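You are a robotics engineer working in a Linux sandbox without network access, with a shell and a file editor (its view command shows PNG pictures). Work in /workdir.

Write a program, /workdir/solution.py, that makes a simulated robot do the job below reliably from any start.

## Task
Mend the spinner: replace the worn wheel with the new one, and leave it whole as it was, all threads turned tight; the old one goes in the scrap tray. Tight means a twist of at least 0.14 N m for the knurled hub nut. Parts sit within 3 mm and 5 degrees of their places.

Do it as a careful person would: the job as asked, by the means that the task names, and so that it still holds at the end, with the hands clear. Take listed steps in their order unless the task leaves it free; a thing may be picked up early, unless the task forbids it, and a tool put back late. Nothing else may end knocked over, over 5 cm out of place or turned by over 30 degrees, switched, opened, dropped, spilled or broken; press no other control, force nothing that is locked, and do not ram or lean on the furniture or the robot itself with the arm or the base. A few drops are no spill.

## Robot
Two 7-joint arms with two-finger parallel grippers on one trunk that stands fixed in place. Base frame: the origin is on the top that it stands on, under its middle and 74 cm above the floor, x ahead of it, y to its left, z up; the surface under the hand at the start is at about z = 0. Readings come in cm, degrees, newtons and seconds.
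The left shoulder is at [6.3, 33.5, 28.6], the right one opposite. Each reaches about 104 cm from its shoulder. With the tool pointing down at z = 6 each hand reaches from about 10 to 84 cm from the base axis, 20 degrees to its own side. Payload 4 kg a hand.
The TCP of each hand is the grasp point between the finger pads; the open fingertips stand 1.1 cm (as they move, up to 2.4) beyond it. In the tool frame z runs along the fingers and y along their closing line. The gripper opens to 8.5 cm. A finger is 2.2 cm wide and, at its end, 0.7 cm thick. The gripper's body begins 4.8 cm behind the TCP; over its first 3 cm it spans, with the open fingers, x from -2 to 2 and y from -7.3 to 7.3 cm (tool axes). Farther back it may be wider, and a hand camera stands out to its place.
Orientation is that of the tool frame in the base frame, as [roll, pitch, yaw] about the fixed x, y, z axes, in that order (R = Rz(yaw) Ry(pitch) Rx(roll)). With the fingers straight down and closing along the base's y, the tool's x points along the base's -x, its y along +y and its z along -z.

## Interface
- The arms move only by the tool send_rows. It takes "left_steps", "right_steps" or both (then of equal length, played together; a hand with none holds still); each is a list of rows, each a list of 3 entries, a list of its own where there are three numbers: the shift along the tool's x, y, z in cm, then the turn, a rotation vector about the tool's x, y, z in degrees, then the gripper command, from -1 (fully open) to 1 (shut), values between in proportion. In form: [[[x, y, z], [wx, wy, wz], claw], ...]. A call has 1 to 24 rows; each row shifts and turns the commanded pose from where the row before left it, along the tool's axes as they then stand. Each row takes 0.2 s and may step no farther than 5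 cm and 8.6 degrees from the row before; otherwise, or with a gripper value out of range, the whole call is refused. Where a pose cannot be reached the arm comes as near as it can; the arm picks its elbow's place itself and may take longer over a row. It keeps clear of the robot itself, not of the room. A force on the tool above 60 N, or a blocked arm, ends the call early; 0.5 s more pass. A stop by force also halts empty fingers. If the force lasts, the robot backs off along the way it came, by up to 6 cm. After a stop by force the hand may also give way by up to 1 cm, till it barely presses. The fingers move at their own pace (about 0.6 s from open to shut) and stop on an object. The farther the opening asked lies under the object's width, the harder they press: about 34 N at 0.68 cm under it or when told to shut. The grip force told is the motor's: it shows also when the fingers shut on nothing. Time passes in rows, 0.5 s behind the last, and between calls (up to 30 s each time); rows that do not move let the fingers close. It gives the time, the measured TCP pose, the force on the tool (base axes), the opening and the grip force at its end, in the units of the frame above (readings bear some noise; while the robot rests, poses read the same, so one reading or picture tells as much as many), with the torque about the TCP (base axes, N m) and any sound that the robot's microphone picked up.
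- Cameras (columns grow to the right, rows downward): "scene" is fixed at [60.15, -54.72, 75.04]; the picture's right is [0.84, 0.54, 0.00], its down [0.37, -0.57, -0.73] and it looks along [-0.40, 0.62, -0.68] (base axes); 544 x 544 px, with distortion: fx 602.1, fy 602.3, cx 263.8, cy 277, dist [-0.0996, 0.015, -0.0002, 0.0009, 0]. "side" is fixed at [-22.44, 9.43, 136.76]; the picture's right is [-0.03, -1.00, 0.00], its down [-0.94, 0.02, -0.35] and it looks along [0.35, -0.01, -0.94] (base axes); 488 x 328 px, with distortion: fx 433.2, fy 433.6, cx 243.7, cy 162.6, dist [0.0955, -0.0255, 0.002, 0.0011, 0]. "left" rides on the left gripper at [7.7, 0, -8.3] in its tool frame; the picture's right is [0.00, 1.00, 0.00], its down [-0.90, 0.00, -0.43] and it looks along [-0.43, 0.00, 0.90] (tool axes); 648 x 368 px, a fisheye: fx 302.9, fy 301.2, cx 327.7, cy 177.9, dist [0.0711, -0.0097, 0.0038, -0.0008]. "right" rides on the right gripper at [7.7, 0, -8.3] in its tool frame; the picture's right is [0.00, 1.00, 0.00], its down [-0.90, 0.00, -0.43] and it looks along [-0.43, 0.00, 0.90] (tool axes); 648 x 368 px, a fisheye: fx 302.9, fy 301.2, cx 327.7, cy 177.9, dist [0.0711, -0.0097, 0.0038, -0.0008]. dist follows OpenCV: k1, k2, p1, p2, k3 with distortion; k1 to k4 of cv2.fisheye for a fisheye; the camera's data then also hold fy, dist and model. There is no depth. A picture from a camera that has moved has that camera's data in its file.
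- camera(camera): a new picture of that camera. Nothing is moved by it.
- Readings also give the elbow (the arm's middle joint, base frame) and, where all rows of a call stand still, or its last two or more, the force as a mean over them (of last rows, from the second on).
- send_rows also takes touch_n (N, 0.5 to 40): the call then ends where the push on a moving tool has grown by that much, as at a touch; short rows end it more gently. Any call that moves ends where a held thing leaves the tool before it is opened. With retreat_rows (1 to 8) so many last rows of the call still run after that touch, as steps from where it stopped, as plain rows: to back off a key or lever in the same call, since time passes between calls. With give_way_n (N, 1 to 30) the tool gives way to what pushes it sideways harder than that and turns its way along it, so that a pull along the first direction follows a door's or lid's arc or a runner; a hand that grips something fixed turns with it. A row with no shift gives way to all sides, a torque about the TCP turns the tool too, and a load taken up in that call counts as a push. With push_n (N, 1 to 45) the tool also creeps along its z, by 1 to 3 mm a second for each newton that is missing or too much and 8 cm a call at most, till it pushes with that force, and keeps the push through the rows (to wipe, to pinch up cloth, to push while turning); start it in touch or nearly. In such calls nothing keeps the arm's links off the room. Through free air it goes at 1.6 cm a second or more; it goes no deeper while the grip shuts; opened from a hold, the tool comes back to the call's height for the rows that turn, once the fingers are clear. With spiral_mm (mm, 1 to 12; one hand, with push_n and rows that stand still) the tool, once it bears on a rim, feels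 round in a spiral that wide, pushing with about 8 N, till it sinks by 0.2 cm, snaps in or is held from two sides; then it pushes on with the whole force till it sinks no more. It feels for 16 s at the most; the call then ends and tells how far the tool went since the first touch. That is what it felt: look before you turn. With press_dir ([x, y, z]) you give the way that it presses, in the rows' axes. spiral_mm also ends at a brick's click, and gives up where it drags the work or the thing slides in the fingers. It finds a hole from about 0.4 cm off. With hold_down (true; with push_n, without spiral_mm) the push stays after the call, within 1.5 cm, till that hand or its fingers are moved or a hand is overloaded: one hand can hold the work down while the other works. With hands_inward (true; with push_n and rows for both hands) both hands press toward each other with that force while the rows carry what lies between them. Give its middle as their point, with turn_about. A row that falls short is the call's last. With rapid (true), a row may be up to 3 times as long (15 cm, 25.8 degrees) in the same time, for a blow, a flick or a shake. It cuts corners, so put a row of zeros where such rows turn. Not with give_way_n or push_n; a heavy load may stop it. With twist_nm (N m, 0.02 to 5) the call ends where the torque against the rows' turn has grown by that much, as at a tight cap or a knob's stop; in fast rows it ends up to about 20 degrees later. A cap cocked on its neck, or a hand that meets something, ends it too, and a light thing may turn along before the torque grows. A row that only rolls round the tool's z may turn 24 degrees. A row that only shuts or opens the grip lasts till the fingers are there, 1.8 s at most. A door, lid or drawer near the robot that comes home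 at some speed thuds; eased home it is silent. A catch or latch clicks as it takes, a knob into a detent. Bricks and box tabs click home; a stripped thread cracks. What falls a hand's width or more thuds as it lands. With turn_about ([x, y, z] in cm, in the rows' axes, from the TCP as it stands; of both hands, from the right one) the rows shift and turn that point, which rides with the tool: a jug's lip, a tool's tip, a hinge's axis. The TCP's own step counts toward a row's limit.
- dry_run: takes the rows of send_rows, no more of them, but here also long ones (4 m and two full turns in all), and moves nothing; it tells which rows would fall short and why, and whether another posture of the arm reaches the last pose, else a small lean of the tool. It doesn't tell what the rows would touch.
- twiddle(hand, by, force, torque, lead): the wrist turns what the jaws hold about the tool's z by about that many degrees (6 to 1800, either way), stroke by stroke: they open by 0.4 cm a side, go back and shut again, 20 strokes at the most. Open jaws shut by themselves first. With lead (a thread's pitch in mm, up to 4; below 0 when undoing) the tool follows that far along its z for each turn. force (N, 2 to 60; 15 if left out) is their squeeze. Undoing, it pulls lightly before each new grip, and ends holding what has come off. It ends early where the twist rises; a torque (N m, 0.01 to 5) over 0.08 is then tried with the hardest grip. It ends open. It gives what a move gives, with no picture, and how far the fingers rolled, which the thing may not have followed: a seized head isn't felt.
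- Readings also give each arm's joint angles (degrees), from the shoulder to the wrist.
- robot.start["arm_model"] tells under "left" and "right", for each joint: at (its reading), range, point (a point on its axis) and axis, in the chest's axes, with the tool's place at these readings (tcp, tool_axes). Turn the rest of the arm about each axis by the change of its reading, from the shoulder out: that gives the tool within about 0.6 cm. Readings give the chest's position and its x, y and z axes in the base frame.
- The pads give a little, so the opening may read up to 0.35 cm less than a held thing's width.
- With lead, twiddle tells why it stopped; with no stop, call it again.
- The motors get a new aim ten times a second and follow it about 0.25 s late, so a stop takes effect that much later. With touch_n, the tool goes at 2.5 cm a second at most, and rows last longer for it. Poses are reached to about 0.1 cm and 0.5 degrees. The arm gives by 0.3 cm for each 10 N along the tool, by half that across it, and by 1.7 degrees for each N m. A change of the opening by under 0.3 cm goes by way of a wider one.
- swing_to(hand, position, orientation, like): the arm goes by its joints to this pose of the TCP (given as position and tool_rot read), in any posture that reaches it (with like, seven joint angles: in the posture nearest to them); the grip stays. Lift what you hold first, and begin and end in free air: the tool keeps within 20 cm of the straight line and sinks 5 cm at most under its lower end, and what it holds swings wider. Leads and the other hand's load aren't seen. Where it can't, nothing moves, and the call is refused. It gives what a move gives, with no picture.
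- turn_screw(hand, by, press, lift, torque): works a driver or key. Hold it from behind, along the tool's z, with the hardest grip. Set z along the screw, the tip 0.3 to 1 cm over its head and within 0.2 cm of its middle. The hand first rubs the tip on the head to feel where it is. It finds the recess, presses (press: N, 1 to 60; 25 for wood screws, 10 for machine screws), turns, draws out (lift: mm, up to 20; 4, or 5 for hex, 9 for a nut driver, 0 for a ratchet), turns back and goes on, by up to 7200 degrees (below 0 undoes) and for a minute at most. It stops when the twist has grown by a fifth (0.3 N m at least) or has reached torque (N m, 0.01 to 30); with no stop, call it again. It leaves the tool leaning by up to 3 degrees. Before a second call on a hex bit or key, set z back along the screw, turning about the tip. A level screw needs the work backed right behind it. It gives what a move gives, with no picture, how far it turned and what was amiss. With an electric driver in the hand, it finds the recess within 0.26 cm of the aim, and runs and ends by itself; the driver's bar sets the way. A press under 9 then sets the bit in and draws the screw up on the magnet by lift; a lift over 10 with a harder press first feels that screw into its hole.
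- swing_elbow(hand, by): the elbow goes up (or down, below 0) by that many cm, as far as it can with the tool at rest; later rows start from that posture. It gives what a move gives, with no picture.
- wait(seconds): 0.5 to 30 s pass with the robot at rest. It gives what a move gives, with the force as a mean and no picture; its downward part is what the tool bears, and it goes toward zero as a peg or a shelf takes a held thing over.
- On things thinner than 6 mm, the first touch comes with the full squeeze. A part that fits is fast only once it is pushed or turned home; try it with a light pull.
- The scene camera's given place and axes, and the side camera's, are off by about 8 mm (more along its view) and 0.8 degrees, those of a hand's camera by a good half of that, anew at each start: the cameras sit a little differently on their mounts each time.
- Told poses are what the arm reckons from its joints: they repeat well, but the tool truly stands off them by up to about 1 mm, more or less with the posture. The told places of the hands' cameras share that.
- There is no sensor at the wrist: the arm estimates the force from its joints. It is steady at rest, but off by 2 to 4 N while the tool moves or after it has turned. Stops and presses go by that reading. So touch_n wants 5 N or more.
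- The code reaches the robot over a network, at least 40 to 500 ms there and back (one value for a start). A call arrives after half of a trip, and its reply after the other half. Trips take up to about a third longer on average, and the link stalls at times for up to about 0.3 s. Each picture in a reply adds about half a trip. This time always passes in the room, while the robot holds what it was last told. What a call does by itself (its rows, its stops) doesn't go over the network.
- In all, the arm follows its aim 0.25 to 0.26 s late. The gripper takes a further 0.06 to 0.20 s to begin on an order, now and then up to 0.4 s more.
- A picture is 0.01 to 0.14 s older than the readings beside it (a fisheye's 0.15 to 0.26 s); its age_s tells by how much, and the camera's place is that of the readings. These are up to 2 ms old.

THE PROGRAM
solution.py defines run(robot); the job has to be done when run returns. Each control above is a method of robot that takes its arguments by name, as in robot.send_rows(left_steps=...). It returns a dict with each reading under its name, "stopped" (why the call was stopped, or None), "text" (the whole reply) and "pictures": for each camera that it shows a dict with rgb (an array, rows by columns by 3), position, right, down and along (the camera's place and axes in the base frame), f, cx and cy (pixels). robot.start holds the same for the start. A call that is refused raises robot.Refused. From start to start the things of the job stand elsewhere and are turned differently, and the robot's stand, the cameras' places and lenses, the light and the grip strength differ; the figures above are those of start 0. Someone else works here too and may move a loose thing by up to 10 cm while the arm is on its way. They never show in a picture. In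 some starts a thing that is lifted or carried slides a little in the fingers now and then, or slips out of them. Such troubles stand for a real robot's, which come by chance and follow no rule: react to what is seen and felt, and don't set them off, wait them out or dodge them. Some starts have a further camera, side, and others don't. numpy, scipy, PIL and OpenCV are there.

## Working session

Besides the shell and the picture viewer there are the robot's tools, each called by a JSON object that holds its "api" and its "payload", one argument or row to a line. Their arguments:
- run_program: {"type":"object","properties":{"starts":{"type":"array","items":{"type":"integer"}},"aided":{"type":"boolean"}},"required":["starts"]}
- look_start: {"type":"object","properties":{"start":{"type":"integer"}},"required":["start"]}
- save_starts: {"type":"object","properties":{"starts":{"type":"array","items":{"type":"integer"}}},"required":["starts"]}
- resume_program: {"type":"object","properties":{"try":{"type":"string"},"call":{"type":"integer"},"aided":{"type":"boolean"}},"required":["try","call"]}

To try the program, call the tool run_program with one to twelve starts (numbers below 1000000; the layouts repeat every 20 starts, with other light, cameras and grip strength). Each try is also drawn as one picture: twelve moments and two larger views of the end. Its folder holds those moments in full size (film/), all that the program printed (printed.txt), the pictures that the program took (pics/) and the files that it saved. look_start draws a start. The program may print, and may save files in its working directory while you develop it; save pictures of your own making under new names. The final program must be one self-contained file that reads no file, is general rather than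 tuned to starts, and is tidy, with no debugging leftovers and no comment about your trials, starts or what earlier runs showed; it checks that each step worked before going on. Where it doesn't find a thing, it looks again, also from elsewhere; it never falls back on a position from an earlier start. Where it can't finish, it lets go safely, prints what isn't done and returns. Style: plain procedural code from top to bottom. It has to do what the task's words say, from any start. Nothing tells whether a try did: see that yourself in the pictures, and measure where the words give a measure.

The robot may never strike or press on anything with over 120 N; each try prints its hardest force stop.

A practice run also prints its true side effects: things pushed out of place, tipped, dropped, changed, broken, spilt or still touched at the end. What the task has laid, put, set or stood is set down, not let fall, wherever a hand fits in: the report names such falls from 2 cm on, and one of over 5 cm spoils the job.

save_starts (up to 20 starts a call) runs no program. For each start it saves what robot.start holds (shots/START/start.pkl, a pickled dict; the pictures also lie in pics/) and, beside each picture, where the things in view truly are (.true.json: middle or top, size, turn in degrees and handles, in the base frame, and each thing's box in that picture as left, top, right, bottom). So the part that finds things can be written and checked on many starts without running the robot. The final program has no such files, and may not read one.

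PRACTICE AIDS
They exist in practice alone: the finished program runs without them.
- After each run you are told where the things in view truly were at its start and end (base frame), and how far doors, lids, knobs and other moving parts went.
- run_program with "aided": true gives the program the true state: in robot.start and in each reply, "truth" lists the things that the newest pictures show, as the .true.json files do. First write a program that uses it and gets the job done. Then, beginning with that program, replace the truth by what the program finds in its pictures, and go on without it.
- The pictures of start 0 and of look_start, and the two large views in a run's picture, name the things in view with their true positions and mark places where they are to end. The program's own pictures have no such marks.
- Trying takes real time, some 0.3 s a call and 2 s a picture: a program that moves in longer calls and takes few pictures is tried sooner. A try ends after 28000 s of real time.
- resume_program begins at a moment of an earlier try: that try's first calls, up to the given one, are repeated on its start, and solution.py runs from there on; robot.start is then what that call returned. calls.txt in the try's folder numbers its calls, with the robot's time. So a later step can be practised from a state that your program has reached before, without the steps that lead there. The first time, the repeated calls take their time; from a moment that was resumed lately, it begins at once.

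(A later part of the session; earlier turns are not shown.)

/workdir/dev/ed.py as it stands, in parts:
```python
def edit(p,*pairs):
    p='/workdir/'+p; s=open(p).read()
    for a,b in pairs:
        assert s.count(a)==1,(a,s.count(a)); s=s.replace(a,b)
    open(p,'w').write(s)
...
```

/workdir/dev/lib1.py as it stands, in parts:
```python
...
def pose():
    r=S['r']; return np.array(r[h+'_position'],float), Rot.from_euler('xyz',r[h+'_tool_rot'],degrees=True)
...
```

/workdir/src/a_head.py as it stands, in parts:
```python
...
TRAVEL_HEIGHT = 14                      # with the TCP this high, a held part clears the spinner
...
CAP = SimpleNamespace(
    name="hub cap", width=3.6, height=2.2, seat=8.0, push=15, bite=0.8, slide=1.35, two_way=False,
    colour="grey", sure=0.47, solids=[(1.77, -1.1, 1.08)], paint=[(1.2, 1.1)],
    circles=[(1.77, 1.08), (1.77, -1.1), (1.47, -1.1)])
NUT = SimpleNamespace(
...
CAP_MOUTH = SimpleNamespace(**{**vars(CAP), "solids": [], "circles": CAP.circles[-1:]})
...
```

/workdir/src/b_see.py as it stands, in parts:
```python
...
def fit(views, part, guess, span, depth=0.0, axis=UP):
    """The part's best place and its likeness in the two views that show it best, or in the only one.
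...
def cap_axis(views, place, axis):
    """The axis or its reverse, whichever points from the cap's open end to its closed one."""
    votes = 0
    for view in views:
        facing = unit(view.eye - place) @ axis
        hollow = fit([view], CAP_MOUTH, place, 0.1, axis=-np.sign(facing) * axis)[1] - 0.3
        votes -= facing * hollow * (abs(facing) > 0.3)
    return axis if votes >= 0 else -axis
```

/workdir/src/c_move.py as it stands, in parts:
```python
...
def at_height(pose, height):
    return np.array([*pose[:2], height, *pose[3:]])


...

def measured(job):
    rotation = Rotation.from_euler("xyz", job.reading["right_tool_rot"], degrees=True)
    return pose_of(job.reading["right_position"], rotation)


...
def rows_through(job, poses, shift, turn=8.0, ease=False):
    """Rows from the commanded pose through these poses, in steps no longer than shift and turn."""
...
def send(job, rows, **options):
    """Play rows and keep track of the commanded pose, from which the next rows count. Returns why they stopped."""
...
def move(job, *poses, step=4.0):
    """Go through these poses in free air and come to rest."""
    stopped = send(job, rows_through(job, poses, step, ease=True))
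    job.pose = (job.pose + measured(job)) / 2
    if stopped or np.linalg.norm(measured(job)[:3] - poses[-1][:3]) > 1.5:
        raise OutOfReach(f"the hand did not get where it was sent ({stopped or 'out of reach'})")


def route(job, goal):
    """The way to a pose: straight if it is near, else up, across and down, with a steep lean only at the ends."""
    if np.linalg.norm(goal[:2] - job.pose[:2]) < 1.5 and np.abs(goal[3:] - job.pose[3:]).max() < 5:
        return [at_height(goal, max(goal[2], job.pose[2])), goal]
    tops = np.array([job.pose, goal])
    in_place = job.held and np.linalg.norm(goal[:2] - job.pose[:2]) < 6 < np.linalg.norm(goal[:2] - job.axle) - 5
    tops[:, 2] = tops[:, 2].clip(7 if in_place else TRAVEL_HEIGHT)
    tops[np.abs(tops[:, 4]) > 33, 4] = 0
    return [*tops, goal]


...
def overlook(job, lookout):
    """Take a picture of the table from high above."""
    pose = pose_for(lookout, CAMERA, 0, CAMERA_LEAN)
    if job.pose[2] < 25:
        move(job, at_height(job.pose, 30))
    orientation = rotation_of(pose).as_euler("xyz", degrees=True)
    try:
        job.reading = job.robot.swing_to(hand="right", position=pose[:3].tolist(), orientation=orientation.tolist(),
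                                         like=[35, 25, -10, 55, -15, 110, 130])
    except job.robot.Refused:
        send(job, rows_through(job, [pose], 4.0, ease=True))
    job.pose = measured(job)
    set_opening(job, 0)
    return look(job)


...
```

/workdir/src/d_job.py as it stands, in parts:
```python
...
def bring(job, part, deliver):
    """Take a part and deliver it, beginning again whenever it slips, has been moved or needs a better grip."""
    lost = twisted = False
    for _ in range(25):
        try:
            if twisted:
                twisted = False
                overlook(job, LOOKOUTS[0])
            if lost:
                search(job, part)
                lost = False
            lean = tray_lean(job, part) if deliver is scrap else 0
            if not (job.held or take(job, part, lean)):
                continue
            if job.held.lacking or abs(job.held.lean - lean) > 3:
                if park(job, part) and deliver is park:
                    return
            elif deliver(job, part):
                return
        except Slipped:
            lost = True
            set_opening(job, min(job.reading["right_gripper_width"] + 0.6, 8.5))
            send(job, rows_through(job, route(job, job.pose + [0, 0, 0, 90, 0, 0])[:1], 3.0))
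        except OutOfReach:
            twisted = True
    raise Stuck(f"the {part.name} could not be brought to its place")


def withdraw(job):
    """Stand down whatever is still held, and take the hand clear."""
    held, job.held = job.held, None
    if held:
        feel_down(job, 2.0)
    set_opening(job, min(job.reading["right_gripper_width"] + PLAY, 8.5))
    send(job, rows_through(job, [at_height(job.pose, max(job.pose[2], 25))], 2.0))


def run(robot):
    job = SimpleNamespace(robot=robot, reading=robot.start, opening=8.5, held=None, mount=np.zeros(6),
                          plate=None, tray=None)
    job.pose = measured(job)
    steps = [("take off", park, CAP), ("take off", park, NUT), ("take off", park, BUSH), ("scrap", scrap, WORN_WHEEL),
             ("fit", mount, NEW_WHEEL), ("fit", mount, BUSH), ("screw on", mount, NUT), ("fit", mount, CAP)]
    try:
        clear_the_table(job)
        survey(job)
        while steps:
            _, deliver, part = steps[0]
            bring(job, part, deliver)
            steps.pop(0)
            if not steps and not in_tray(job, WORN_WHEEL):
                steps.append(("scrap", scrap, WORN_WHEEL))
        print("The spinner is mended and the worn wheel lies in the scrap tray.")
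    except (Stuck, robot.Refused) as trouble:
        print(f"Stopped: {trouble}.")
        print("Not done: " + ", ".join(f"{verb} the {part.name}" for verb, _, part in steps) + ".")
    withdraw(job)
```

```bash
cd /workdir && ls dev && cat dev/build.py dev/inject.py dev/ed.py dev/ev dev/lg dev/off.py && cat dev/harness.py 2>/dev/null; cat dev/t30.py
```

```text
bench.py
build.py
ed.py
ev
exp1.py
exp10.py
exp11.py
harness.py
inject.py
lg
lib0.py
lib1.py
mont.py
off.py
t20.py
t21.py
t22.py
t23.py
t24.py
t25.py
t26.py
t27.py
t28.py
t29.py
t30.py
undef.py
vis0.py
import glob,sys
src=''.join(open(f).read() for f in sorted(glob.glob('/workdir/src/*.py')))
if 'final' not in sys.argv:
    src+='''
_BOTH='survey bring park scrap mount take search look_round felt_on_axle lower_onto_axle unscrew_nut screw_nut withdraw'.split()
_RESULT='let_go borne_twist fit calibrate find_rectangle choose_pose suspects make_out'.split()
'''+open('/workdir/dev/harness.py').read()
    for f in sys.argv[1:]: src+=open(f).read()
open('/workdir/solution.py','w').write(src)
compile(src,'solution.py','exec')
print(len(src.splitlines()),'lines')

# ---- practice drops of my own
_travel = travel
_rng = [None, 0]
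def travel(job, goal):
    if _rng[0] is None: _rng[0] = np.random.default_rng(int(_time.time() * 1000) % 2**31)
    r = _rng[0]
    if job.held and _rng[1] < 4 and abs(job.pose[4]) < 20 and abs(goal[4]) < 20 and not job.held.lacking and r.random() < 0.45:
        _rng[1] += 1
        mid = at_height(job.pose + r.uniform(0.0, 1.0) * (goal - job.pose), 14)
        mid[3] = WORK_YAW; mid[4] = r.uniform(-45, 45)
        _travel(job, mid)
        _log('INJECT')
        job.robot.send_rows(right_steps=[[[0, 0, 0], [0, 0, 0], -1]] * 3)
        set_opening(job, 0)
    _travel(job, goal)
def edit(p,*pairs):
    p='/workdir/'+p; s=open(p).read()
    for a,b in pairs:
        assert s.count(a)==1,(a,s.count(a)); s=s.replace(a,b)
    open(p,'w').write(s)
def between(p,a,b,new):
    p='/workdir/'+p; s=open(p).read(); i=s.index(a); j=s.index(b,i+1) if b else len(s)
    open(p,'w').write(s[:i]+new+s[j:])
#!/usr/bin/env python3
# event summary: only what departs from the plain path
import sys,re,glob
import numpy as np
for pat in sys.argv[1:]:
  for d in sorted(glob.glob(f'/workdir/runs/{pat}*' if 'start' not in pat else f'/workdir/runs/{pat}'),key=lambda d:int(d.split('start')[1])):
    out=[];cur=''
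    for l in open(d+'/log.txt'):
        l=l.strip();m=re.match(r'>(\w+) (.*)\[call (\d+)\]',l);c=re.match(r'#(\d+)',l)
        if c: n=c.group(1)
        if m and m.group(1)=='bring': cur=m.group(2).strip();takes=0;shown=False;continue
        e=None
        if m and m.group(1)=='take':
            takes+=1
            if takes>1: e='take@'+m.group(3)
        elif m and m.group(1) in('search','look_round'): e=m.group(1)[:4]+'@'+m.group(3)
        elif m and m.group(1)=='park' and 'park' not in cur: e='park@'+m.group(3)
        elif l.startswith('<look_round'): e=re.sub(r'\s+',' ',l.split('=')[1])
        elif 'held thing left' in l: e='DROP@'+n
        elif 'REFUSED' in l: e='REFUSED@'+n
        elif 'INJECT' in l: e=l+'@'+n
        elif 'thud' in l or 'crack' in l: e=('thud@' if 'thud' in l else 'CRACK@')+n
        elif 'spiral_mm' in l: e='spiral@'+n
        elif l.startswith('<borne'): e='tw'+l.split('=')[1].strip()[:4]
        elif l.startswith('INHAND'):
            v=np.array(re.search(r'\[(.*)\]',l).group(1).split(),float);t=int(l.split()[-1])
            if np.linalg.norm(v)>0.27 or 2<t<178: e=f'{l.split()[1][:3]}{v.round(1).tolist()}t{t}@{n}'.replace(' ','')
        if e:
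            if cur and not shown: out.append('\n   ['+cur+']');shown=True
            out.append(e)
    print('==',d.split('/')[-1],' '.join(out))
#!/usr/bin/env python3
# lg RUN FROM TO [thing]: compact log between call numbers
import sys,re
run,a,b=sys.argv[1],int(sys.argv[2]),int(sys.argv[3]);thing=sys.argv[4] if len(sys.argv)>4 else None
n=0;short=0
for l in open(f'/workdir/runs/{run}/log.txt'):
    l=re.sub(r'\s+',' ',l.strip());m=re.match(r'#(\d+)',l)
    if m: n=int(m.group(1))
    if not a<=n<=b or re.match(r'#\d+ dry_run\d* ok|<(take|park|mount|lower|scrap|suspects|make_out)|SLIPPED',l): continue
    if 'SHORT' in l:
        short+=1
        if short>1: continue
    else:
        if short>1: print(f'  ({short} short)')
        short=0
    if ' camera ' in l:
        parts=l.split('} ',1)[-1].split(' | ');l=f'#{n} cam '+' | '.join(p for p in parts if (p.startswith(thing) if thing else not p.startswith('tray')))
    l=re.sub(r' F \[[^]]*, ([^],]*)\] Tz \S+',r' Fz\1',l);l=re.sub(r' g \d+ j7 \S+ ez \d+','',l);l=re.sub(r"\{'touch_n': [\d.]+\}",'T',l);l=re.sub(r"\{'head pan[^}]*\}",'',l)
    l=re.sub(r' t\d+ \[',' [',l);l=re.sub(r'<choose_pose.*= ','choose ',l);l=re.sub(r'<fit .*axis=','fit ',l);l=re.sub(r'\[call \d+\]','',l)
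    l=l.replace(', ',',').replace('[ ','[').replace(' ]',']').replace('; the commanded pose is now the measured one','').replace('. ',' ').replace('.]',']')
    print(l[:190])
# offline helpers
import glob,json,pickle,sys,time
import numpy as np,cv2
np.set_printoptions(precision=2,suppress=True,linewidth=200)
exec(''.join(open(f).read() for f in sorted(glob.glob('/workdir/src/*.py'))))
def loadpic(png):
    d=json.load(open(png[:-4]+'.json'));d=d.get('camera',d) if isinstance(d.get('camera'),dict) else d
    d['rgb']=cv2.imread(png)[...,::-1].copy()
    if 'f' not in d: d['f']=d['fx']
    return d
def draw(view,part,p,im,axis=UP,col=(255,0,255),sc=1,off=(0,0)):
    for x,y in project(view,p+outline(part,view.eye-p,axis)[0]): cv2.circle(im,(int((x-off[0]+.5)*sc),int((y-off[1]+.5)*sc)),1 if sc>1 else 0,col,-1)
def crop(view,part,p,axis=UP,half=60,sc=2,text='',dots=True):
    c=project(view,np.array(p,float)).round().astype(int)
    im=cv2.getRectSubPix(np.uint8(view.picture['rgb']),(2*half+1,2*half+1),(float(c[0]),float(c[1])))
    im=cv2.resize(im,None,fx=sc,fy=sc,interpolation=cv2.INTER_CUBIC)
    if dots: draw(view,part,p,im,axis,sc=sc,off=c-half)
    cv2.putText(im,text,(2,12),0,.42,(0,255,255),1);return im
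def tile(ims,cols,out='/workdir/pics/a.png'):
    ims=list(ims);H=max(i.shape[0] for i in ims);W=max(i.shape[1] for i in ims)
    ims=[np.pad(i,((0,H-i.shape[0]),(0,W-i.shape[1]),(0,0))) for i in ims]
    while len(ims)%cols: ims.append(ims[0]*0)
    cv2.imwrite(out,np.vstack([np.hstack(ims[i:i+cols]) for i in range(0,len(ims),cols)])[...,::-1])
def loadjob(run,n=None):
    fs=sorted(glob.glob(f'/workdir/runs/{run}/job_*.pkl'),key=lambda f:int(f.split('_')[-1][:-4]))
    if n is not None: fs=[f for f in fs if int(f.split('_')[-1][:-4])<=n]
    return SimpleNamespace(**pickle.load(open(fs[-1],'rb')))
def loadview(run,n,job): return make_view(loadpic(f'/workdir/runs/{run}/pics/{n:03d}_right.png'),job.mount)
def truth(run,n): return pickle.load(open(f'/workdir/runs/{run}/truth_{n}.pkl','rb'))
def shots(run): return sorted(int(f.split('_')[-1][:-4]) for f in glob.glob(f'/workdir/runs/{run}/truth_*.pkl'))
def picfile(run,n):
    ns=shots(run);fs=sorted(glob.glob(f'/workdir/runs/{run}/pics/*.png'),key=lambda f:int(f.split('/')[-1].split('_')[0]))
    return fs[len(fs)-len(ns)+ns.index(n)]
def loadview(run,n,job): return make_view(loadpic(picfile(run,n)),job.mount)


# ======== development harness ========
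import time as _time, traceback as _tb, pickle as _pk, functools as _ft
_L = {'f': None, 'depth': 0, 'n': 0, 't': 0, 'truth': {}, 't0': _time.time(), 'cap': 3000}
np.set_printoptions(precision=2, suppress=True, linewidth=250)
def _log(*a):
    print('  ' * _L['depth'] + ' '.join(map(str, a)), file=_L['f'], flush=True)
def _s(x):
    if isinstance(x, SimpleNamespace):
        if hasattr(x, 'middle'): return f'{x.name}@{x.middle}'
        return getattr(x, 'name', '')
    if isinstance(x, (float, np.floating)): return '%.3f' % x
    if isinstance(x, np.ndarray): return str(x) if x.size < 10 else f'<{x.shape}>'
    if isinstance(x, (list, tuple)): return '(' + ' '.join(map(_s, x)) + ')' if len(x) < 7 else f'<{len(x)}>'
    if callable(x): return x.__name__
    return str(x)[:80]
def _wrap(name, both):
    f = globals()[name]
    @_ft.wraps(f)
    def g(*a, **k):
        for x in a:
            if isinstance(x, SimpleNamespace) and hasattr(x, 'robot'): _L['job'] = x
        args = ' '.join(filter(None, map(_s, a))) + ''.join(f' {q}={_s(v)}' for q, v in k.items())
        if both:
            _log(f'>{name} {args} [call {_L["n"]}]'); _L['depth'] += 1
            if 'job' in _L:
                _pk.dump({q: v for q, v in vars(_L['job']).items() if q not in ('robot', 'first_views')}, open(f'job_{_L["n"]}.pkl', 'wb'))
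                if hasattr(_L['job'], 'first_views') and 'fv' not in _L:
                    _L['fv'] = 1; _pk.dump([v.picture for v in _L['job'].first_views], open('first.pkl', 'wb'))
        if name in ('lower_onto_axle', 'let_go') and _L['truth'] and _L['job'].held:
            j = _L['job']; j.robot.camera(camera='right')
            for n, t in _L['truth'].items():
                if j.held.part.name in n: _log('INHAND', name, n, rotation_of(j.pose).inv().apply(t['centre'] - held_place(j)), 'tilt', t['tilt'])
        try: r = f(*a, **k)
        except Slipped:
            _log('SLIPPED in', name); raise
        finally:
            if both: _L['depth'] -= 1
        extra = ''
        if name == 'fit':
            if len(a[0]) > 1: return r
            for n, t in _L['truth'].items():
                if a[1].name in n: extra = f' err {r[0] - t["centre"]}'
        if r is not None: _log(f'<{name} {"" if both else args} = {_s(r)}{extra}')
        return r
    globals()[name] = g
for _n in _BOTH:
    if _n in globals(): _wrap(_n, True)
for _n in _RESULT:
    if _n in globals(): _wrap(_n, False)
class _Proxy:
    def __init__(s, r): s.r = r; s.start = r.start; s.Refused = r.Refused
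    def __getattr__(s, name):
        def call(**k):
            _L['n'] += 1
            if _time.time() - _L['t0'] > _L['cap'] and not _L.get('over'):
                _L['over'] = True; raise TimeoutError('harness time cap')
            try: r = getattr(s.r, name)(**k)
            except s.r.Refused as e:
                _log(f'#{_L["n"]} {name} REFUSED {e}'); raise
            opts = {q: v for q, v in k.items() if not q.endswith('steps') and q not in ('like', 'orientation', 'position')}
            head = f'#{_L["n"]} {name.replace("send_rows", "rows")}{len(k.get("right_steps", [])) or ""} {opts or ""}'
            if name == 'camera':
                _L['truth'] = {t['name']: t for t in r.get('truth', []) if 'centre' in t and t['name'] != 'leaflet'}
                _log(head, ' | '.join(f'{n.split()[-1] if "wheel" not in n else n.split()[0]} {t["centre"]} y{t["yaw"]:.0f} t{t["tilt"]}' for n, t in _L['truth'].items()))
                _pk.dump(_L['truth'], open(f'truth_{_L["n"]}.pkl', 'wb'))
            elif name == 'dry_run':
                _log(head, 'SHORT ' + r['text'][:150].replace('\n', ' ') if 'fall short' in r['text'] else 'ok')
            else:
                _L['t'] = r['t']
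                ex = {q: v for q, v in r.items() if not q.startswith(('left_', 'right_', 'chest', 'right joints', 'left joints', 'stopped in')) and q not in ('text', 'pictures', 't', 'stopped', 'truth', 'arm_model')}
                st = r['stopped'] or ''
                if 'as much as was asked' in st and 'force' in st: st = 'TOUCH'
                _log(head, f't{r["t"]:.0f}', measured(SimpleNamespace(reading=r)), 'F', r['right_force'], 'Tz', r['right_ft_torque'][2], 'w', r['right_gripper_width'], 'g', round(r['right_gripper_force']), 'j7', r['right_joint angles'][6], 'ez', round(r['right_elbow'][2]), st, ex or '')
            return r
        return call
_run = run
def run(robot):
    _L['f'] = open('log.txt', 'w'); t0 = _time.time(); p = _Proxy(robot)
    try: _run(p)
    except Exception:
        _log(_tb.format_exc()); print(_tb.format_exc()[-600:])
    p.camera(camera='right')
    print('sim', _L['t'], 'real', round(_time.time() - t0), 'calls', _L['n'])

def _resume(robot, path):
    job = SimpleNamespace(**_pk.load(open(path, 'rb')))
    job.first_views = [make_view(q, job.mount) for q in _pk.load(open(path.rsplit('/', 1)[0] + '/first.pkl', 'rb'))]
    job.robot = robot; job.reading = robot.wait(seconds=0.5); job.pose = measured(job)
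    for p in (CAP, NUT, BUSH, NEW_WHEEL, WORN_WHEEL):
        if job.held and job.held.part.name == p.name: job.held.part = p
    return job
exec(open('/workdir/dev/off.py').read())
for run,ns in (('019_start15',(30,33,36,40,43,46,50,63,80)),('019_start23',(30,33,36,40,43,46,50,62,140)),('015_start8',(27,126,129,132,236,239,242)),('015_start3',(27,194,197,200)),('015_start4',(27,392)),('015_start0',(27,681))):
    for n in ns:
        T=truth(run,n).get('hub cap')
        if not T: continue
        job=loadjob(run,n);v=loadview(run,n,job);c=np.array(T['centre'],float)
        a=UP if T['tilt'] in(0,180) else np.array([np.sin(np.radians(T['yaw'])),-np.cos(np.radians(T['yaw'])),0])
        f=unit(v.eye-c)@a
        p,s=fit([v],CAP,c,.3,axis=a)
        print(run,n,T['tilt'],'facing %.2f cap %.2f'%(f,s),np.array([fit([v],SimpleNamespace(**{**vars(CAP_MOUTH),'circles':[(r,-1.1)]}),p,.1,axis=-np.sign(f)*a)[1] for r in (1.35,1.4,1.47,1.52)]))
```

```bash
cd /workdir && python - <<'E'
exec(open('dev/ed.py').read())
edit('src/d_job.py',("plate=None, tray=None)","plate=None, tray=None, blocked=[])"),
 ("send(job, rows_through(job, route(job, job.pose + [0, 0, 0, 90, 0, 0])[:1], 3.0))","send(job, rows_through(job, [aloft(job.pose)], 3.0))"),
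 ("[at_height(job.pose, max(job.pose[2], 25))]","[aloft(job.pose, 25)]"))
edit('src/a_head.py',('(1.47, -1.1)])','(1.42, -1.1)])'))
edit('src/b_see.py',("""        hollow = fit([view], CAP_MOUTH, place, 0.1, axis=-np.sign(facing) * axis)[1] - 0.3
        votes -= facing * hollow * (abs(facing) > 0.3)
""","""        seen_at, score = fit([view], CAP, place, 0.3, axis=axis)
        if abs(facing) > 0.3 and score > 0.35:
            votes -= facing * (fit([view], CAP_MOUTH, seen_at, 0.1, axis=-np.sign(facing) * axis)[1] - 0.52)
"""))
edit('src/c_move.py',("""    tops = np.array([job.pose, goal])
""",""),("""    tops[:, 2] = tops[:, 2].clip(7 if in_place else TRAVEL_HEIGHT)
    tops[np.abs(tops[:, 4]) > 33, 4] = 0
    return [*tops, goal]
""","""    height = 7 if in_place else TRAVEL_HEIGHT
    return [aloft(job.pose, height), aloft(goal, height), goal]
"""),("""def measured(job):""",'''def aloft(pose, height=TRAVEL_HEIGHT):
    """The pose brought up to at least this height, and upright if it leans steeply."""
    return np.array([*pose[:2], max(pose[2], height), pose[3], pose[4] * (abs(pose[4]) < 33), pose[5]])


def measured(job):'''),("move(job, at_height(job.pose, 30))","send(job, rows_through(job, [aloft(job.pose, 30)], 4.0))"))
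E
python dev/undef.py; python dev/build.py dev/inject.py; awk 'length>120{print FILENAME": "FNR}' src/*.py
```

```text
undefined set() unused {'__init__', '__getattr__'}
1135 lines
src/b_see.py: 87
src/c_move.py: 164
```

{"api": "run_program", "payload": {
  "starts": [10,12,13,14,15,17,23,25],
  "aided": true
}}

```text
start 10: the program ran to its end; ended at 2369 s after 1224 calls; force stops 0; side effects: none; picture: runs/021_start10/film.png
truly, at the start (base frame, cm): new wheel middle [31.4, 28.3, 1.0], turned -15.0 degrees; hub cap middle [27.0, 7.0, 8.0], turned -90.0 degrees; worn wheel middle [27.0, 7.0, 5.8], turned -90.0 degrees; scrap tray top [32.0, -20.0, 0.4], turned -90.0 degrees; leaflet middle [54.3, 14.0, 13.3], turned -87.0 degrees; scrap tray middle [32.0, -20.0, 1.3], turned -90.0 degrees
truly, at the end (base frame, cm): new wheel middle [31.4, 28.3, 1.0], turned -15.0 degrees; hub cap middle [17.2, 12.0, 1.1], turned 29.0 degrees; worn wheel middle [27.0, 7.0, 5.8], turned -90.0 degrees; scrap tray top [32.0, -20.0, 0.4], turned -90.0 degrees; scrap tray middle [32.0, -20.0, 1.3], turned -90.0 degrees
Stopped: the hub nut cannot be found.
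Not done: take off the hub nut, take off the bush, scrap the worn wheel, fit the new wheel, fit the bush, screw on the hub nut, fit the hub cap.
sim 2369.0 real 2384 calls 1224

start 12: the program ran to its end; ended at 998 s after 420 calls; force stops 0; side effects: none; picture: runs/021_start12/film.png
truly, at the start (base frame, cm): new wheel middle [24.7, 22.8, 1.0], turned -77.0 degrees; hub cap middle [22.0, 2.0, 8.0], turned -90.0 degrees; worn wheel middle [22.0, 2.0, 5.8], turned -90.0 degrees; scrap tray top [27.0, -25.0, 0.4], turned -90.0 degrees; leaflet middle [49.0, -10.6, 13.3], turned -93.0 degrees; scrap tray middle [27.0, -25.0, 1.3], turned -90.0 degrees
truly, at the end (base frame, cm): new wheel middle [22.0, 2.0, 5.8], turned -78.0 degrees; brass axle bush middle [22.0, 2.0, 6.7], turned -159.0 degrees; knurled hub nut middle [10.4, 18.9, 1.3], turned -36.0 degrees; hub cap middle [19.7, -9.4, 1.1], turned -90.0 degrees; worn wheel middle [26.4, -24.7, 1.4], turned -90.0 degrees; scrap tray top [26.4, -25.1, 0.4], turned -92.0 degrees; scrap tray middle [26.4, -25.1, 1.3], turned -92.0 degrees; leaflet middle [49.7, -14.8, 13.3], turned -110.0 degrees
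Stopped: the hub nut cannot be found.
Not done: screw on the hub nut, fit the hub cap.
sim 997.6 real 979 calls 420

start 13: the program ran to its end; ended at 696 s after 480 calls; force stops 0; side effects: wr cap is still touched; picture: runs/021_start13/film.png
truly, at the start (base frame, cm): new wheel middle [20.2, 19.1, 1.0], turned -129.0 degrees; hub cap middle [27.0, 7.0, 8.0], turned -90.0 degrees; worn wheel middle [27.0, 7.0, 5.8], turned -90.0 degrees; scrap tray top [32.0, -20.0, 0.4], turned -90.0 degrees; leaflet middle [51.8, 8.8, 13.3], turned -86.0 degrees; scrap tray middle [32.0, -20.0, 1.3], turned -90.0 degrees
truly, at the end (base frame, cm): new wheel middle [20.2, 19.1, 1.0], turned -129.0 degrees; brass axle bush middle [27.0, 7.0, 6.7], turned -90.0 degrees; knurled hub nut middle [27.0, 7.0, 8.1], turned -90.0 degrees; hub cap middle [4.9, -27.7, 1.8], turned -89.0 degrees; worn wheel middle [27.0, 7.0, 5.8], turned -90.0 degrees; scrap tray top [32.0, -20.0, 0.4], turned -90.0 degrees; leaflet middle [63.3, -5.4, 13.3], turned -105.0 degrees; scrap tray middle [32.0, -20.0, 1.3], turned -90.0 degrees
Stopped: the hub cap could not be brought to its place.
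Not done: take off the hub cap, take off the hub nut, take off the bush, scrap the worn wheel, fit the new wheel, fit the bush, screw on the hub nut, fit the hub cap.
sim 695.5 real 1011 calls 480

start 14: the program ran to its end; ended at 1054 s after 450 calls; force stops 0; side effects: wr scrap was pushed out of place; picture: runs/021_start14/film.png
truly, at the start (base frame, cm): new wheel middle [13.3, 23.9, 1.0], turned 47.0 degrees; hub cap middle [22.0, 2.0, 8.0], turned -90.0 degrees; worn wheel middle [22.0, 2.0, 5.8], turned -90.0 degrees; scrap tray top [27.0, -25.0, 0.4], turned -90.0 degrees; leaflet middle [48.5, 7.6, 13.3], turned -98.0 degrees; scrap tray middle [27.0, -25.0, 1.3], turned -90.0 degrees
truly, at the end (base frame, cm): new wheel middle [22.0, 2.0, 5.8], turned 121.0 degrees; hub cap middle [22.0, 2.0, 8.0], turned 27.0 degrees; worn wheel middle [27.2, -24.7, 1.4], turned -149.0 degrees; scrap tray top [23.2, -23.6, 0.4], turned -150.0 degrees; leaflet middle [48.5, 7.6, 13.3], turned -98.0 degrees
The spinner is mended and the worn wheel lies in the scrap tray.
sim 1053.6 real 1093 calls 450

start 15: the program ran to its end; ended at 1487 s after 761 calls; force stops 0; side effects: none; picture: runs/021_start15/film.png
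truly, at the start (base frame, cm): new wheel middle [18.4, 16.8, 1.0], turned 38.0 degrees; hub cap middle [27.0, 7.0, 8.0], turned -90.0 degrees; worn wheel middle [27.0, 7.0, 5.8], turned -90.0 degrees; scrap tray top [32.0, -20.0, 0.4], turned -90.0 degrees; leaflet middle [57.9, 3.6, 13.3], turned -90.0 degrees; scrap tray middle [32.0, -20.0, 1.3], turned -90.0 degrees
truly, at the end (base frame, cm): new wheel middle [27.0, 7.0, 5.8], turned 32.0 degrees; brass axle bush middle [27.0, 7.0, 6.7], turned -73.0 degrees; knurled hub nut middle [27.0, 7.0, 8.1], turned -23.0 degrees; hub cap middle [24.0, -3.9, 1.1], turned 171.0 degrees; worn wheel middle [32.2, -19.7, 1.4], turned -119.0 degrees; scrap tray top [32.0, -20.0, 0.4], turned -90.0 degrees; leaflet middle [57.9, 3.6, 13.3], turned -90.0 degrees; scrap tray middle [32.0, -20.0, 1.3], turned -90.0 degrees
Stopped: the hub nut does not turn tight.
Not done: screw on the hub nut, fit the hub cap.
sim 1486.4 real 1419 calls 761

start 17: the program ran to its end; ended at 873 s after 386 calls; force stops 0; side effects: none; picture: runs/021_start17/film.png
truly, at the start (base frame, cm): new wheel middle [26.0, 14.7, 1.0], turned -32.0 degrees; hub cap middle [27.0, 2.0, 8.0], turned -90.0 degrees; worn wheel middle [27.0, 2.0, 5.8], turned -90.0 degrees; scrap tray top [32.0, -25.0, 0.4], turned -90.0 degrees; scrap tray middle [32.0, -25.0, 1.3], turned -90.0 degrees; leaflet middle [57.3, 14.4, 13.3], turned -80.0 degrees
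truly, at the end (base frame, cm): new wheel middle [27.0, 2.0, 5.8], turned -63.0 degrees; hub cap middle [27.0, 2.0, 8.0], turned -37.0 degrees; worn wheel middle [32.2, -24.5, 1.4], turned 83.0 degrees; scrap tray top [32.0, -25.0, 0.4], turned -90.0 degrees; leaflet middle [57.3, 14.4, 13.3], turned -80.0 degrees
The spinner is mended and the worn wheel lies in the scrap tray.
sim 872.3 real 854 calls 386

start 23: the program ran to its end; ended at 1340 s after 613 calls; force stops 0; side effects: none; picture: runs/021_start23/film.png
truly, at the start (base frame, cm): new wheel middle [28.5, 22.3, 1.0], turned -83.0 degrees; hub cap middle [22.0, 2.0, 8.0], turned -90.0 degrees; worn wheel middle [22.0, 2.0, 5.8], turned -90.0 degrees; scrap tray top [27.0, -25.0, 0.4], turned -90.0 degrees; leaflet middle [49.4, -3.2, 13.3], turned -105.0 degrees; scrap tray middle [27.0, -25.0, 1.3], turned -90.0 degrees
truly, at the end (base frame, cm): new wheel middle [22.0, 2.0, 5.8], turned -20.0 degrees; hub cap middle [22.0, 2.0, 8.0], turned -87.0 degrees; worn wheel middle [27.4, -24.9, 1.4], turned -177.0 degrees; scrap tray top [27.0, -25.0, 0.4], turned -90.0 degrees; leaflet middle [49.4, -3.2, 13.3], turned -105.0 degrees
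The spinner is mended and the worn wheel lies in the scrap tray.
sim 1340.0 real 1167 calls 613

start 25: the program ran to its end; ended at 911 s after 355 calls; force stops 0; side effects: none; picture: runs/021_start25/film.png
truly, at the start (base frame, cm): new wheel middle [15.0, 12.5, 1.0], turned -134.0 degrees; hub cap middle [27.0, 12.0, 8.0], turned -90.0 degrees; worn wheel middle [27.0, 12.0, 5.8], turned -90.0 degrees; scrap tray top [32.0, -15.0, 0.4], turned -90.0 degrees; leaflet middle [54.2, 21.2, 13.3], turned -93.0 degrees; scrap tray middle [32.0, -15.0, 1.3], turned -90.0 degrees
truly, at the end (base frame, cm): new wheel middle [15.0, 12.5, 1.0], turned -134.0 degrees; brass axle bush middle [27.0, 12.0, 6.7], turned -90.0 degrees; knurled hub nut middle [22.4, 0.7, 1.3], turned -153.0 degrees; hub cap middle [29.9, 23.0, 1.1], turned -90.0 degrees; worn wheel middle [27.0, 12.0, 5.8], turned -90.0 degrees; scrap tray top [32.0, -15.0, 0.4], turned -90.0 degrees; scrap tray middle [32.0, -15.0, 1.3], turned -90.0 degrees
Stopped: the hub nut cannot be found.
Not done: take off the hub nut, take off the bush, scrap the worn wheel, fit the new wheel, fit the bush, screw on the hub nut, fit the hub cap.
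sim 910.5 real 1056 calls 355
```

```bash
cd /workdir && dev/ev 021
```

```text
== 021_start10 
   [hub cap park] INJECT@22 sear@26 look@28  (0.705 [23.31 20.26 1.3 ] [-0. -0. -1.]) look@37  (0.664 [23.33 20.17 1.17] [-0. -0. -1.]) take@47 let[0.1,-0.0,0.1]t90@59 sear@61 look@61  (0.596 [22.94 -4.03 1.84] [ 0.7 -0.71 0. ]) take@70 let[-0.0,-0.0,-0.1]t6@83 sear@85 look@85  (0.586 [17.17 11.98 1.1 ] [0. 0. 1.]) 
   [hub nut park] INJECT@147 sear@151 look@151  (0.729 [24.94 16.94 0.65] [0. 0. 1.]) take@160 INJECT@168 thud@169 sear@172 look@174  (0.560 [23.32 14.08 1. ] [-0.02 0.27 0.96]) take@183 INJECT@191 thud@192 sear@195 look@197  (0.433 [22.89 19.96 1.67] [-0.97 -0.07 0.22]) REFUSED@211 look@220  (0.397 [22.88 20.04 1.64] [-1. -0.02 0. ]) look@229  (0.465 [46.87 18.73 1.82] [ 0.99 -0.14 0. ]) look@239  (0.417 [47.09 23.33 0.66] [0.91 0.41 0. ]) look@249  (0.357 [32.49 3.44 3.21] [0.97 0.25 0. ]) look@259  (0 [26.97 7. ] [0. 0. 1.]) look@268  (0 [ 32. -19.8] [0. 0. 1.]) take@278 sear@285 look@285  (0.570 [46.85 23.72 1.9 ] [-1. -0.09 0. ]) take@294 sear@300 look@300  (0.495 [48.7 23.58 1.22] [ 1. -0.03 0. ]) REFUSED@313 look@322  (0 [43.18 5.29 0.11] [0. 0. 1.]) look@331  (0.393 [50. 13.54 0.37] [0.87 0.5 0. ]) look@341 sear@372 look@372  (0.577 [46.92 23.66 1.54] [-1. -0.07 0. ]) take@381 sear@387 look@387  (0.581 [46.95 23.63 1.54] [-1. -0.07 0. ]) take@396 sear@402 look@402  (0.587 [46.97 23.67 1.54] [-1. -0.07 0. ]) take@411 sear@417 look@417  (0.518 [47.63 22.75 1.6 ] [ 0.01 -1. 0. ]) REFUSED@431 look@440  (0.345 [38.06 11.47 1.47] [-1. -0.08 0. ]) look@449  (0.335 [37.48 2.08 0.44] [0. 0. 1.]) look@459  (0.411 [22.92 20.02 1.62] [-1. -0.08 0. ]) look@469 sear@523 look@523  (0.514 [47.8 22.71 1.74] [ 0.01 -1. 0. ]) REFUSED@537 look@546  (0.387 [23.15 19.9 1.05] [-1.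 -0.01 0. ]) look@555  (0.300 [49.54 6.86 0.91] [-0.08 -1. 0. ]) look@565  (0.528 [47.27 23.91 0.81] [0.99 0.12 0. ]) look@574 sear@628 look@628  (0.477 [48.1 22.55 1.72] [-0.04 -1. 0. ]) REFUSED@642 look@651  (0.369 [32.6 3.33 2.79] [-0.95 -0.3 0. ]) look@660  (0.422 [22.89 20.01 1.66] [-1. -0.02 0. ]) look@669 sear@724 look@724  (0.495 [48.3 22.46 1.22] [-0.03 -1. 0. ]) REFUSED@738 look@747  (0.524 [47.39 23.89 0.44] [0.99 0.11 0. ]) look@756  (0.365 [38.08 11.91 2.11] [-1. 0.05 0. ]) look@766  (0.432 [23.51 9.81 1.81] [-1. 0.07 0. ]) look@776  (0.449 [48.27 22.55 1.68] [-0.02 -1. 0. ]) look@786  (0 [26.97 7. ] [0. 0. 1.]) look@796  (0 [ 32. -19.8] [0. 0. 1.]) take@806 sear@812 look@812  (0.521 [48.19 22.52 1.33] [ 0.14 -0.99 0. ]) REFUSED@826 look@835  (0.394 [32.61 3.25 3.14] [0.97 0.25 0. ]) look@844  (0.419 [23.54 9.85 1.83] [-0.96 -0.03 0.26]) look@854  (0 [44.87 12.88 0.82] [0. 0. 1.]) look@864  (0.285 [51.53 8.95 1.33] [1. 0.05 0. ]) look@874  (0 [26.97 7. ] [0. 0. 1.]) look@884  (0 [ 32. -19.8] [0. 0. 1.]) take@894 sear@900 look@900  (0.325 [30.55 25.34 1.79] [0.4 0.91 0. ]) REFUSED@914 look@923  (0.386 [32.56 3.34 3.19] [0.97 0.25 0. ]) look@932  (0.294 [37.65 2.23 1.64] [0.07 0.32 0.95]) look@942  (0.416 [23.44 9.78 1.76] [-0.96 0.07 0.26]) look@952 sear@983 look@983  (0.318 [30.36 25.29 1.93] [0.4 0.92 0. ]) REFUSED@997 look@1006  (0 [43.16 5.43 1.06] [0. 0. 1.]) look@1015  (0.481 [38.18 2.57 1.36] [-1. -0.01 0. ]) look@1025  (0.403 [17.76 13.48 0.7 ] [-0.5 -0.72 0.48]) look@1034  (0 [29.98 9.06 0.96] [0. 0. 1.]) look@1044  (0 [26.97 7. ] [0. 0. 1.]) look@1053  (0 [ 32. -19.8] [0. 0. 1.]) take@1063 sear@1068 look@1068  (0.397 [23.08 20. 1.22] [1. 0.02 0. ]) REFUSED@1082 look@1091  (0.379 [23.05 19.98 1.4 ] [ 1. -0.03 0. ]) look@1100  (0 [45.54 13.13 1.86] [0.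 0. 1.]) look@1110 sear@1141 look@1141  (0.403 [23.19 19.86 1.49] [1. 0.01 0. ]) REFUSED@1155 look@1164  (0.349 [32.66 3.21 2.62] [-0.95 -0.3 0. ]) look@1173  (0 [45. 12.97 0.46] [0. 0. 1.]) look@1182  (0.389 [22.87 20.05 1.69] [-0.97 -0.07 0.22]) look@1192  (0 [47.97 8.11 2.38] [0. 0. 1.]) look@1201  (0 [26.97 7. ] [0. 0. 1.]) look@1211  (0.258 [ 27.59 -11.45 1.32] [-0.28 0.96 0. ])
== 021_start12 
   [worn wheel scrap] INJECT@108 sear@112 look@114  (0.783 [ 21.03 -14.64 1.04] [0. 0. 1.]) look@123  (0.821 [ 21.06 -14.39 1.11] [0. 0. 1.]) take@134 
   [new wheel mount] INJECT@159 thud@160 sear@163 look@163  (1.004 [25.67 20.59 1.09] [0. 0. 1.]) take@172 
   [bush mount] INJECT@194 thud@195 sear@198 look@198  (0.550 [15.81 14.63 1.2 ] [ 0.42 0.91 -0. ]) take@207 park@213 let[0.1,0.0,0.1]t90@219 sear@221 look@221  (0.605 [15.11 13.88 1.13] [0.96 0.29 0. ]) take@230 park@236 sear@243 look@243  (0.922 [15.19 14.13 0.99] [0. 0. 1.]) take@253 spiral@264 
   [hub nut mount] INJECT@278 thud@279 sear@282 look@284  (0.468 [41.36 10.19 1.5 ] [-0.25 -0.97 0. ]) REFUSED@298 look@307  (0.331 [ 27.33 -22.47 1.36] [0.19 0.98 0. ]) look@316 sear@329 look@334  (0.381 [39.22 -1.99 1.46] [-0.46 -0.84 0.29]) REFUSED@348 look@357  (0.352 [ 35.02 -28.03 2.14] [-0.31 -0.95 0. ]) look@366  (0.377 [ 41. -29.45 1.54] [ 0.99 -0.15 0. ]) look@376  (0 [10.53 18.85 1.22] [0. 0. 1.]) look@388  (0.344 [39.44 -1.12 1.49] [ 0.93 -0.36 0. ]) look@398  (0.354 [19.03 7.35 1.15] [-0.05 -1. 0. ]) look@407  (0.343 [ 37.08 -26.86 2.19] [0.22 0.98 0. ])
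== 021_start13 
   [hub cap park] INJECT@22 sear@26 look@28  (0.380 [2.68 3.06 1.82] [-0.4 0.92 0. ]) REFUSED@42 look@51 sear@63 look@68  (0.354 [23.46 9.24 2.02] [0. 0. 1.]) REFUSED@82 look@91  (0.373 [47.06 15.67 1.21] [-0.06 -1. -0. ]) look@100  (0 [46.59 9.4 0.63] [0. 0. 1.]) look@110  (0.449 [ 4.33 -27.2 1.02] [ 0.02 1. -0. ]) look@120  (0.497 [ 47.42 -12.89 1.9 ] [-0.41 -0.91 0. ]) take@129 sear@134 look@134  (0.359 [ 52.09 -14.72 2.18] [ 0.4 0.91 -0. ]) REFUSED@148 look@157  (0 [42.16 12.8 2.42] [0. 0. 1.]) look@166  (0 [46.37 10.54 1.26] [0. 0. 1.]) look@176  (0.463 [ 4.21 -27.19 1.16] [-0.02 1. -0. ]) look@186  (0 [25.9 14.29 2.62] [0. 0. 1.]) look@195  (0.362 [24.42 3.03 1.21] [0. 0. 1.]) look@205  (0 [ 32. -19.9] [0. 0. 1.]) take@215 take@228 take@240 take@252 take@264 take@276 take@288 take@300 take@312 take@324 take@336 take@348 take@360 take@372 take@384 take@396 take@408 take@420 take@432 take@444 take@456 take@468
== 021_start14 
   [hub cap park] INJECT@22 sear@26 look@28  (0.616 [26.52 -6.64 1.35] [-0. -0. -1.]) take@37 let[-0.0,-0.0,0.3]t90@50 sear@52 look@52  (0.519 [24.27 12.82 1.94] [ 0.96 -0.28 -0. ]) take@61 let[0.1,0.0,0.1]t92@74 sear@76 look@76  (0.530 [18.93 -8.87 1.85] [ 0.72 -0.69 -0. ]) take@85 sear@100 look@100  (0.582 [24.02 12.85 1.06] [0. 0. 1.]) 
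   [bush park] INJECT@175 sear@179 look@181  (0.574 [21.86 12.72 1. ] [-0.87 0.16 0.46]) take@190 let[0.1,-0.0,0.2]t5@202 
   [worn wheel scrap] INJECT@213 sear@217 look@219  (0.842 [26.89 11.42 1.18] [0. 0. 1.]) look@228  (0.867 [26.97 11.44 1.13] [0. 0. 1.]) take@239 INJECT@249 thud@250 sear@253 look@253  (0.794 [ 29.43 -20.96 1.51] [0. 0. 1.]) take@263 take@273 
   [new wheel mount] park@301 take@309 
   [hub nut mount] tw0.49 
   [hub cap mount] sear@417 look@419  (0.579 [25.61 15.81 1.14] [0. 0. 1.]) take@428
== 021_start15 
   [hub cap park] INJECT@22 sear@26 look@26  (0.693 [20.09 -9.66 1.87] [-0.51 -0.86 0. ]) take@35 let[-0.0,-0.0,0.0]t90@46 sear@48 look@48  (0.570 [23.63 -4.26 1.93] [ 0.51 -0.86 0. ]) take@57 sear@72 look@72  (0.616 [24.08 -3.93 1.01] [0. 0. 1.]) 
   [hub nut park] INJECT@135 sear@139 look@141  (0.688 [27.37 11.18 1.69] [0. 0. 1.]) take@150 INJECT@158 thud@159 sear@162 look@162  (0.699 [24.51 15.71 0.55] [0. 0. 1.]) take@171 
   [bush park] INJECT@192 thud@193 sear@196 look@198  (0.784 [31.6 18.09 0.9 ] [-0. -0. -1.]) take@207 let[0.1,0.0,0.1]t90@219 sear@221 look@221  (0.604 [18.87 -0.25 1.04] [ 0.7 -0.72 0. ]) take@230 sear@244 look@244  (0.914 [17.05 8.97 0.95] [0. 0. 1.]) 
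   [new wheel mount] sear@276 look@276  (1.012 [22.92 25.19 1.12] [0. 0. 1.]) look@285  (1.001 [22.92 25.1 1.03] [0. 0. 1.]) take@294 
   [bush mount] spiral@321 
   [hub nut mount] tw0.05 tw0.02 tw0.04 tw0.02 tw0.00 tw0.04 tw0.06 tw0.02 tw0.05 tw0.02 tw0.02 tw0.00 tw0.02 tw0.01 tw-0.0 tw0.00 tw0.01 tw0.06 tw0.04 tw0.03 tw0.01 tw0.02
== 021_start17 
   [hub cap park] INJECT@22 sear@26 look@28  (0.347 [25.55 -2.22 2.37] [-0.01 -0.91 0.41]) REFUSED@42 look@51  (0.578 [15.71 16.75 1.21] [0. 0. 1.]) take@60 
   [hub nut park] INJECT@127 sear@131 look@131  (0.725 [30.39 11.97 0.74] [0. 0. 1.]) take@140 let[-0.2,-0.0,0.4]t0@153 
   [worn wheel scrap] INJECT@178 thud@179 sear@182 look@184  (0.929 [ 21.66 -17.99 1.71] [0. 0. 1.]) look@193  (0.921 [ 21.45 -18.13 1.15] [0. 0. 1.]) take@204 park@210 take@221 park@227 INJECT@229 thud@230 sear@233 look@233  (0.884 [27.98 28.51 1.1 ] [0. 0. 1.]) take@243 
   [new wheel mount] spiral@273 let[0.0,0.0,0.3]t1@276 
   [bush mount] spiral@291 
   [hub nut mount] tw0.32
== 021_start23 
   [hub nut park] INJECT@81 thud@82 sear@85 look@85  (0.637 [ 15.25 -18.8 0.82] [0. 0. 1.]) look@94  (0.632 [ 15.15 -18.75 0.73] [0. 0. 1.]) take@104 
   [bush park] INJECT@126 sear@130 look@132  (0.386 [26.29 18.8 0.8 ] [ 0.24 -0.46 0.85]) REFUSED@146 look@155  (0.623 [26.68 18.81 1.18] [-0.86 0.32 0.4 ]) take@164 take@171 take@179 take@187 take@195 take@203 take@211 take@219 take@227 take@235 take@243 take@251 take@259 take@267 take@275 take@283 take@291 take@299 take@307 take@315 take@323 let[-0.1,-0.1,0.2]t91@337 sear@339 look@339  (0.571 [27.04 12.95 1.3 ] [-0.98 0.2 -0. ]) take@349 let[0.0,0.0,0.3]t1@362 sear@364 look@364  (0.902 [27.3 12.87 1.16] [0. 0. 1.]) 
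   [worn wheel scrap] let[0.2,-0.1,0.3]t0@385 
   [new wheel mount] take@395 INJECT@402 thud@403 sear@406 look@408  (0.935 [24.75 13.13 2.3 ] [-0.49 0.11 0.86]) take@417 spiral@428 let[0.1,-0.0,0.8]t0@431 
   [bush mount] INJECT@442 thud@443 sear@446 look@446  (0.575 [28.73 10.33 1.44] [ 1. 0.01 -0. ]) take@455 park@461 let[-0.1,-0.0,0.4]t90@467 sear@469 look@469  (0.566 [13.05 13.81 1.21] [0.96 0.29 0. ]) take@478 park@484 let[-0.1,-0.1,0.2]t2@490 sear@492 look@492  (0.901 [27.13 13.05 1.13] [0. 0. 1.]) take@502 low[0.0,-0.1,0.3]t0@510 spiral@513 
   [hub nut mount] tw0.36 
   [hub cap mount] low[0.1,-0.1,-0.3]t0@599 let[0.1,-0.0,-0.3]t0@602
== 021_start25 
   [hub nut park] INJECT@81 sear@85 look@87  (0.506 [29.67 4.64 1.41] [-0.14 -0.99 0. ]) REFUSED@101 look@110  (0.475 [29.75 4.73 1.5 ] [0.1 1. 0. ]) look@119  (0.430 [44.8 6.59 1.07] [-1. 0.02 0. ]) look@129  (0.494 [29.38 5.11 0.45] [ 0.17 -0.84 0.51]) look@139 sear@170 look@175  (0.490 [29.73 4.52 1.27] [-0.13 -0.99 0. ]) REFUSED@189 look@198  (0.394 [29.78 4.6 1.92] [-0.13 -0.99 0. ]) look@207  (0.260 [45.46 9.41 0.91] [-0.93 0.38 0. ]) look@217  (0.516 [29.77 5.33 1.39] [-0.07 -0.95 0.32]) look@227  (0.493 [49.27 7.4 1.64] [ 1. -0.09 0. ]) look@237  (0.439 [29.72 4.54 1.28] [-0.18 -0.98 0. ]) look@246  (0 [ 31.9 -14.9] [0. 0. 1.]) take@256 let[-1.0,0.0,0.1]t109@268 sear@270 look@270  (0.354 [ 2.14 -1.09 1.83] [ 0.3 -0.95 0. ]) REFUSED@284 look@293  (0 [41.3 5.17 0.7 ] [0. 0. 1.]) look@302  (0.424 [45.49 13.61 0.84] [-0.03 1. 0. ]) look@312  (0.412 [32.81 13.95 1.25] [-0.02 -1. 0. ]) look@322  (0 [22.09 1.51 0.86] [0. 0. 1.]) look@332  (0 [27.06 12.01] [0. 0. 1.]) look@342  (0 [ 31.9 -14.9] [0. 0. 1.])
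```

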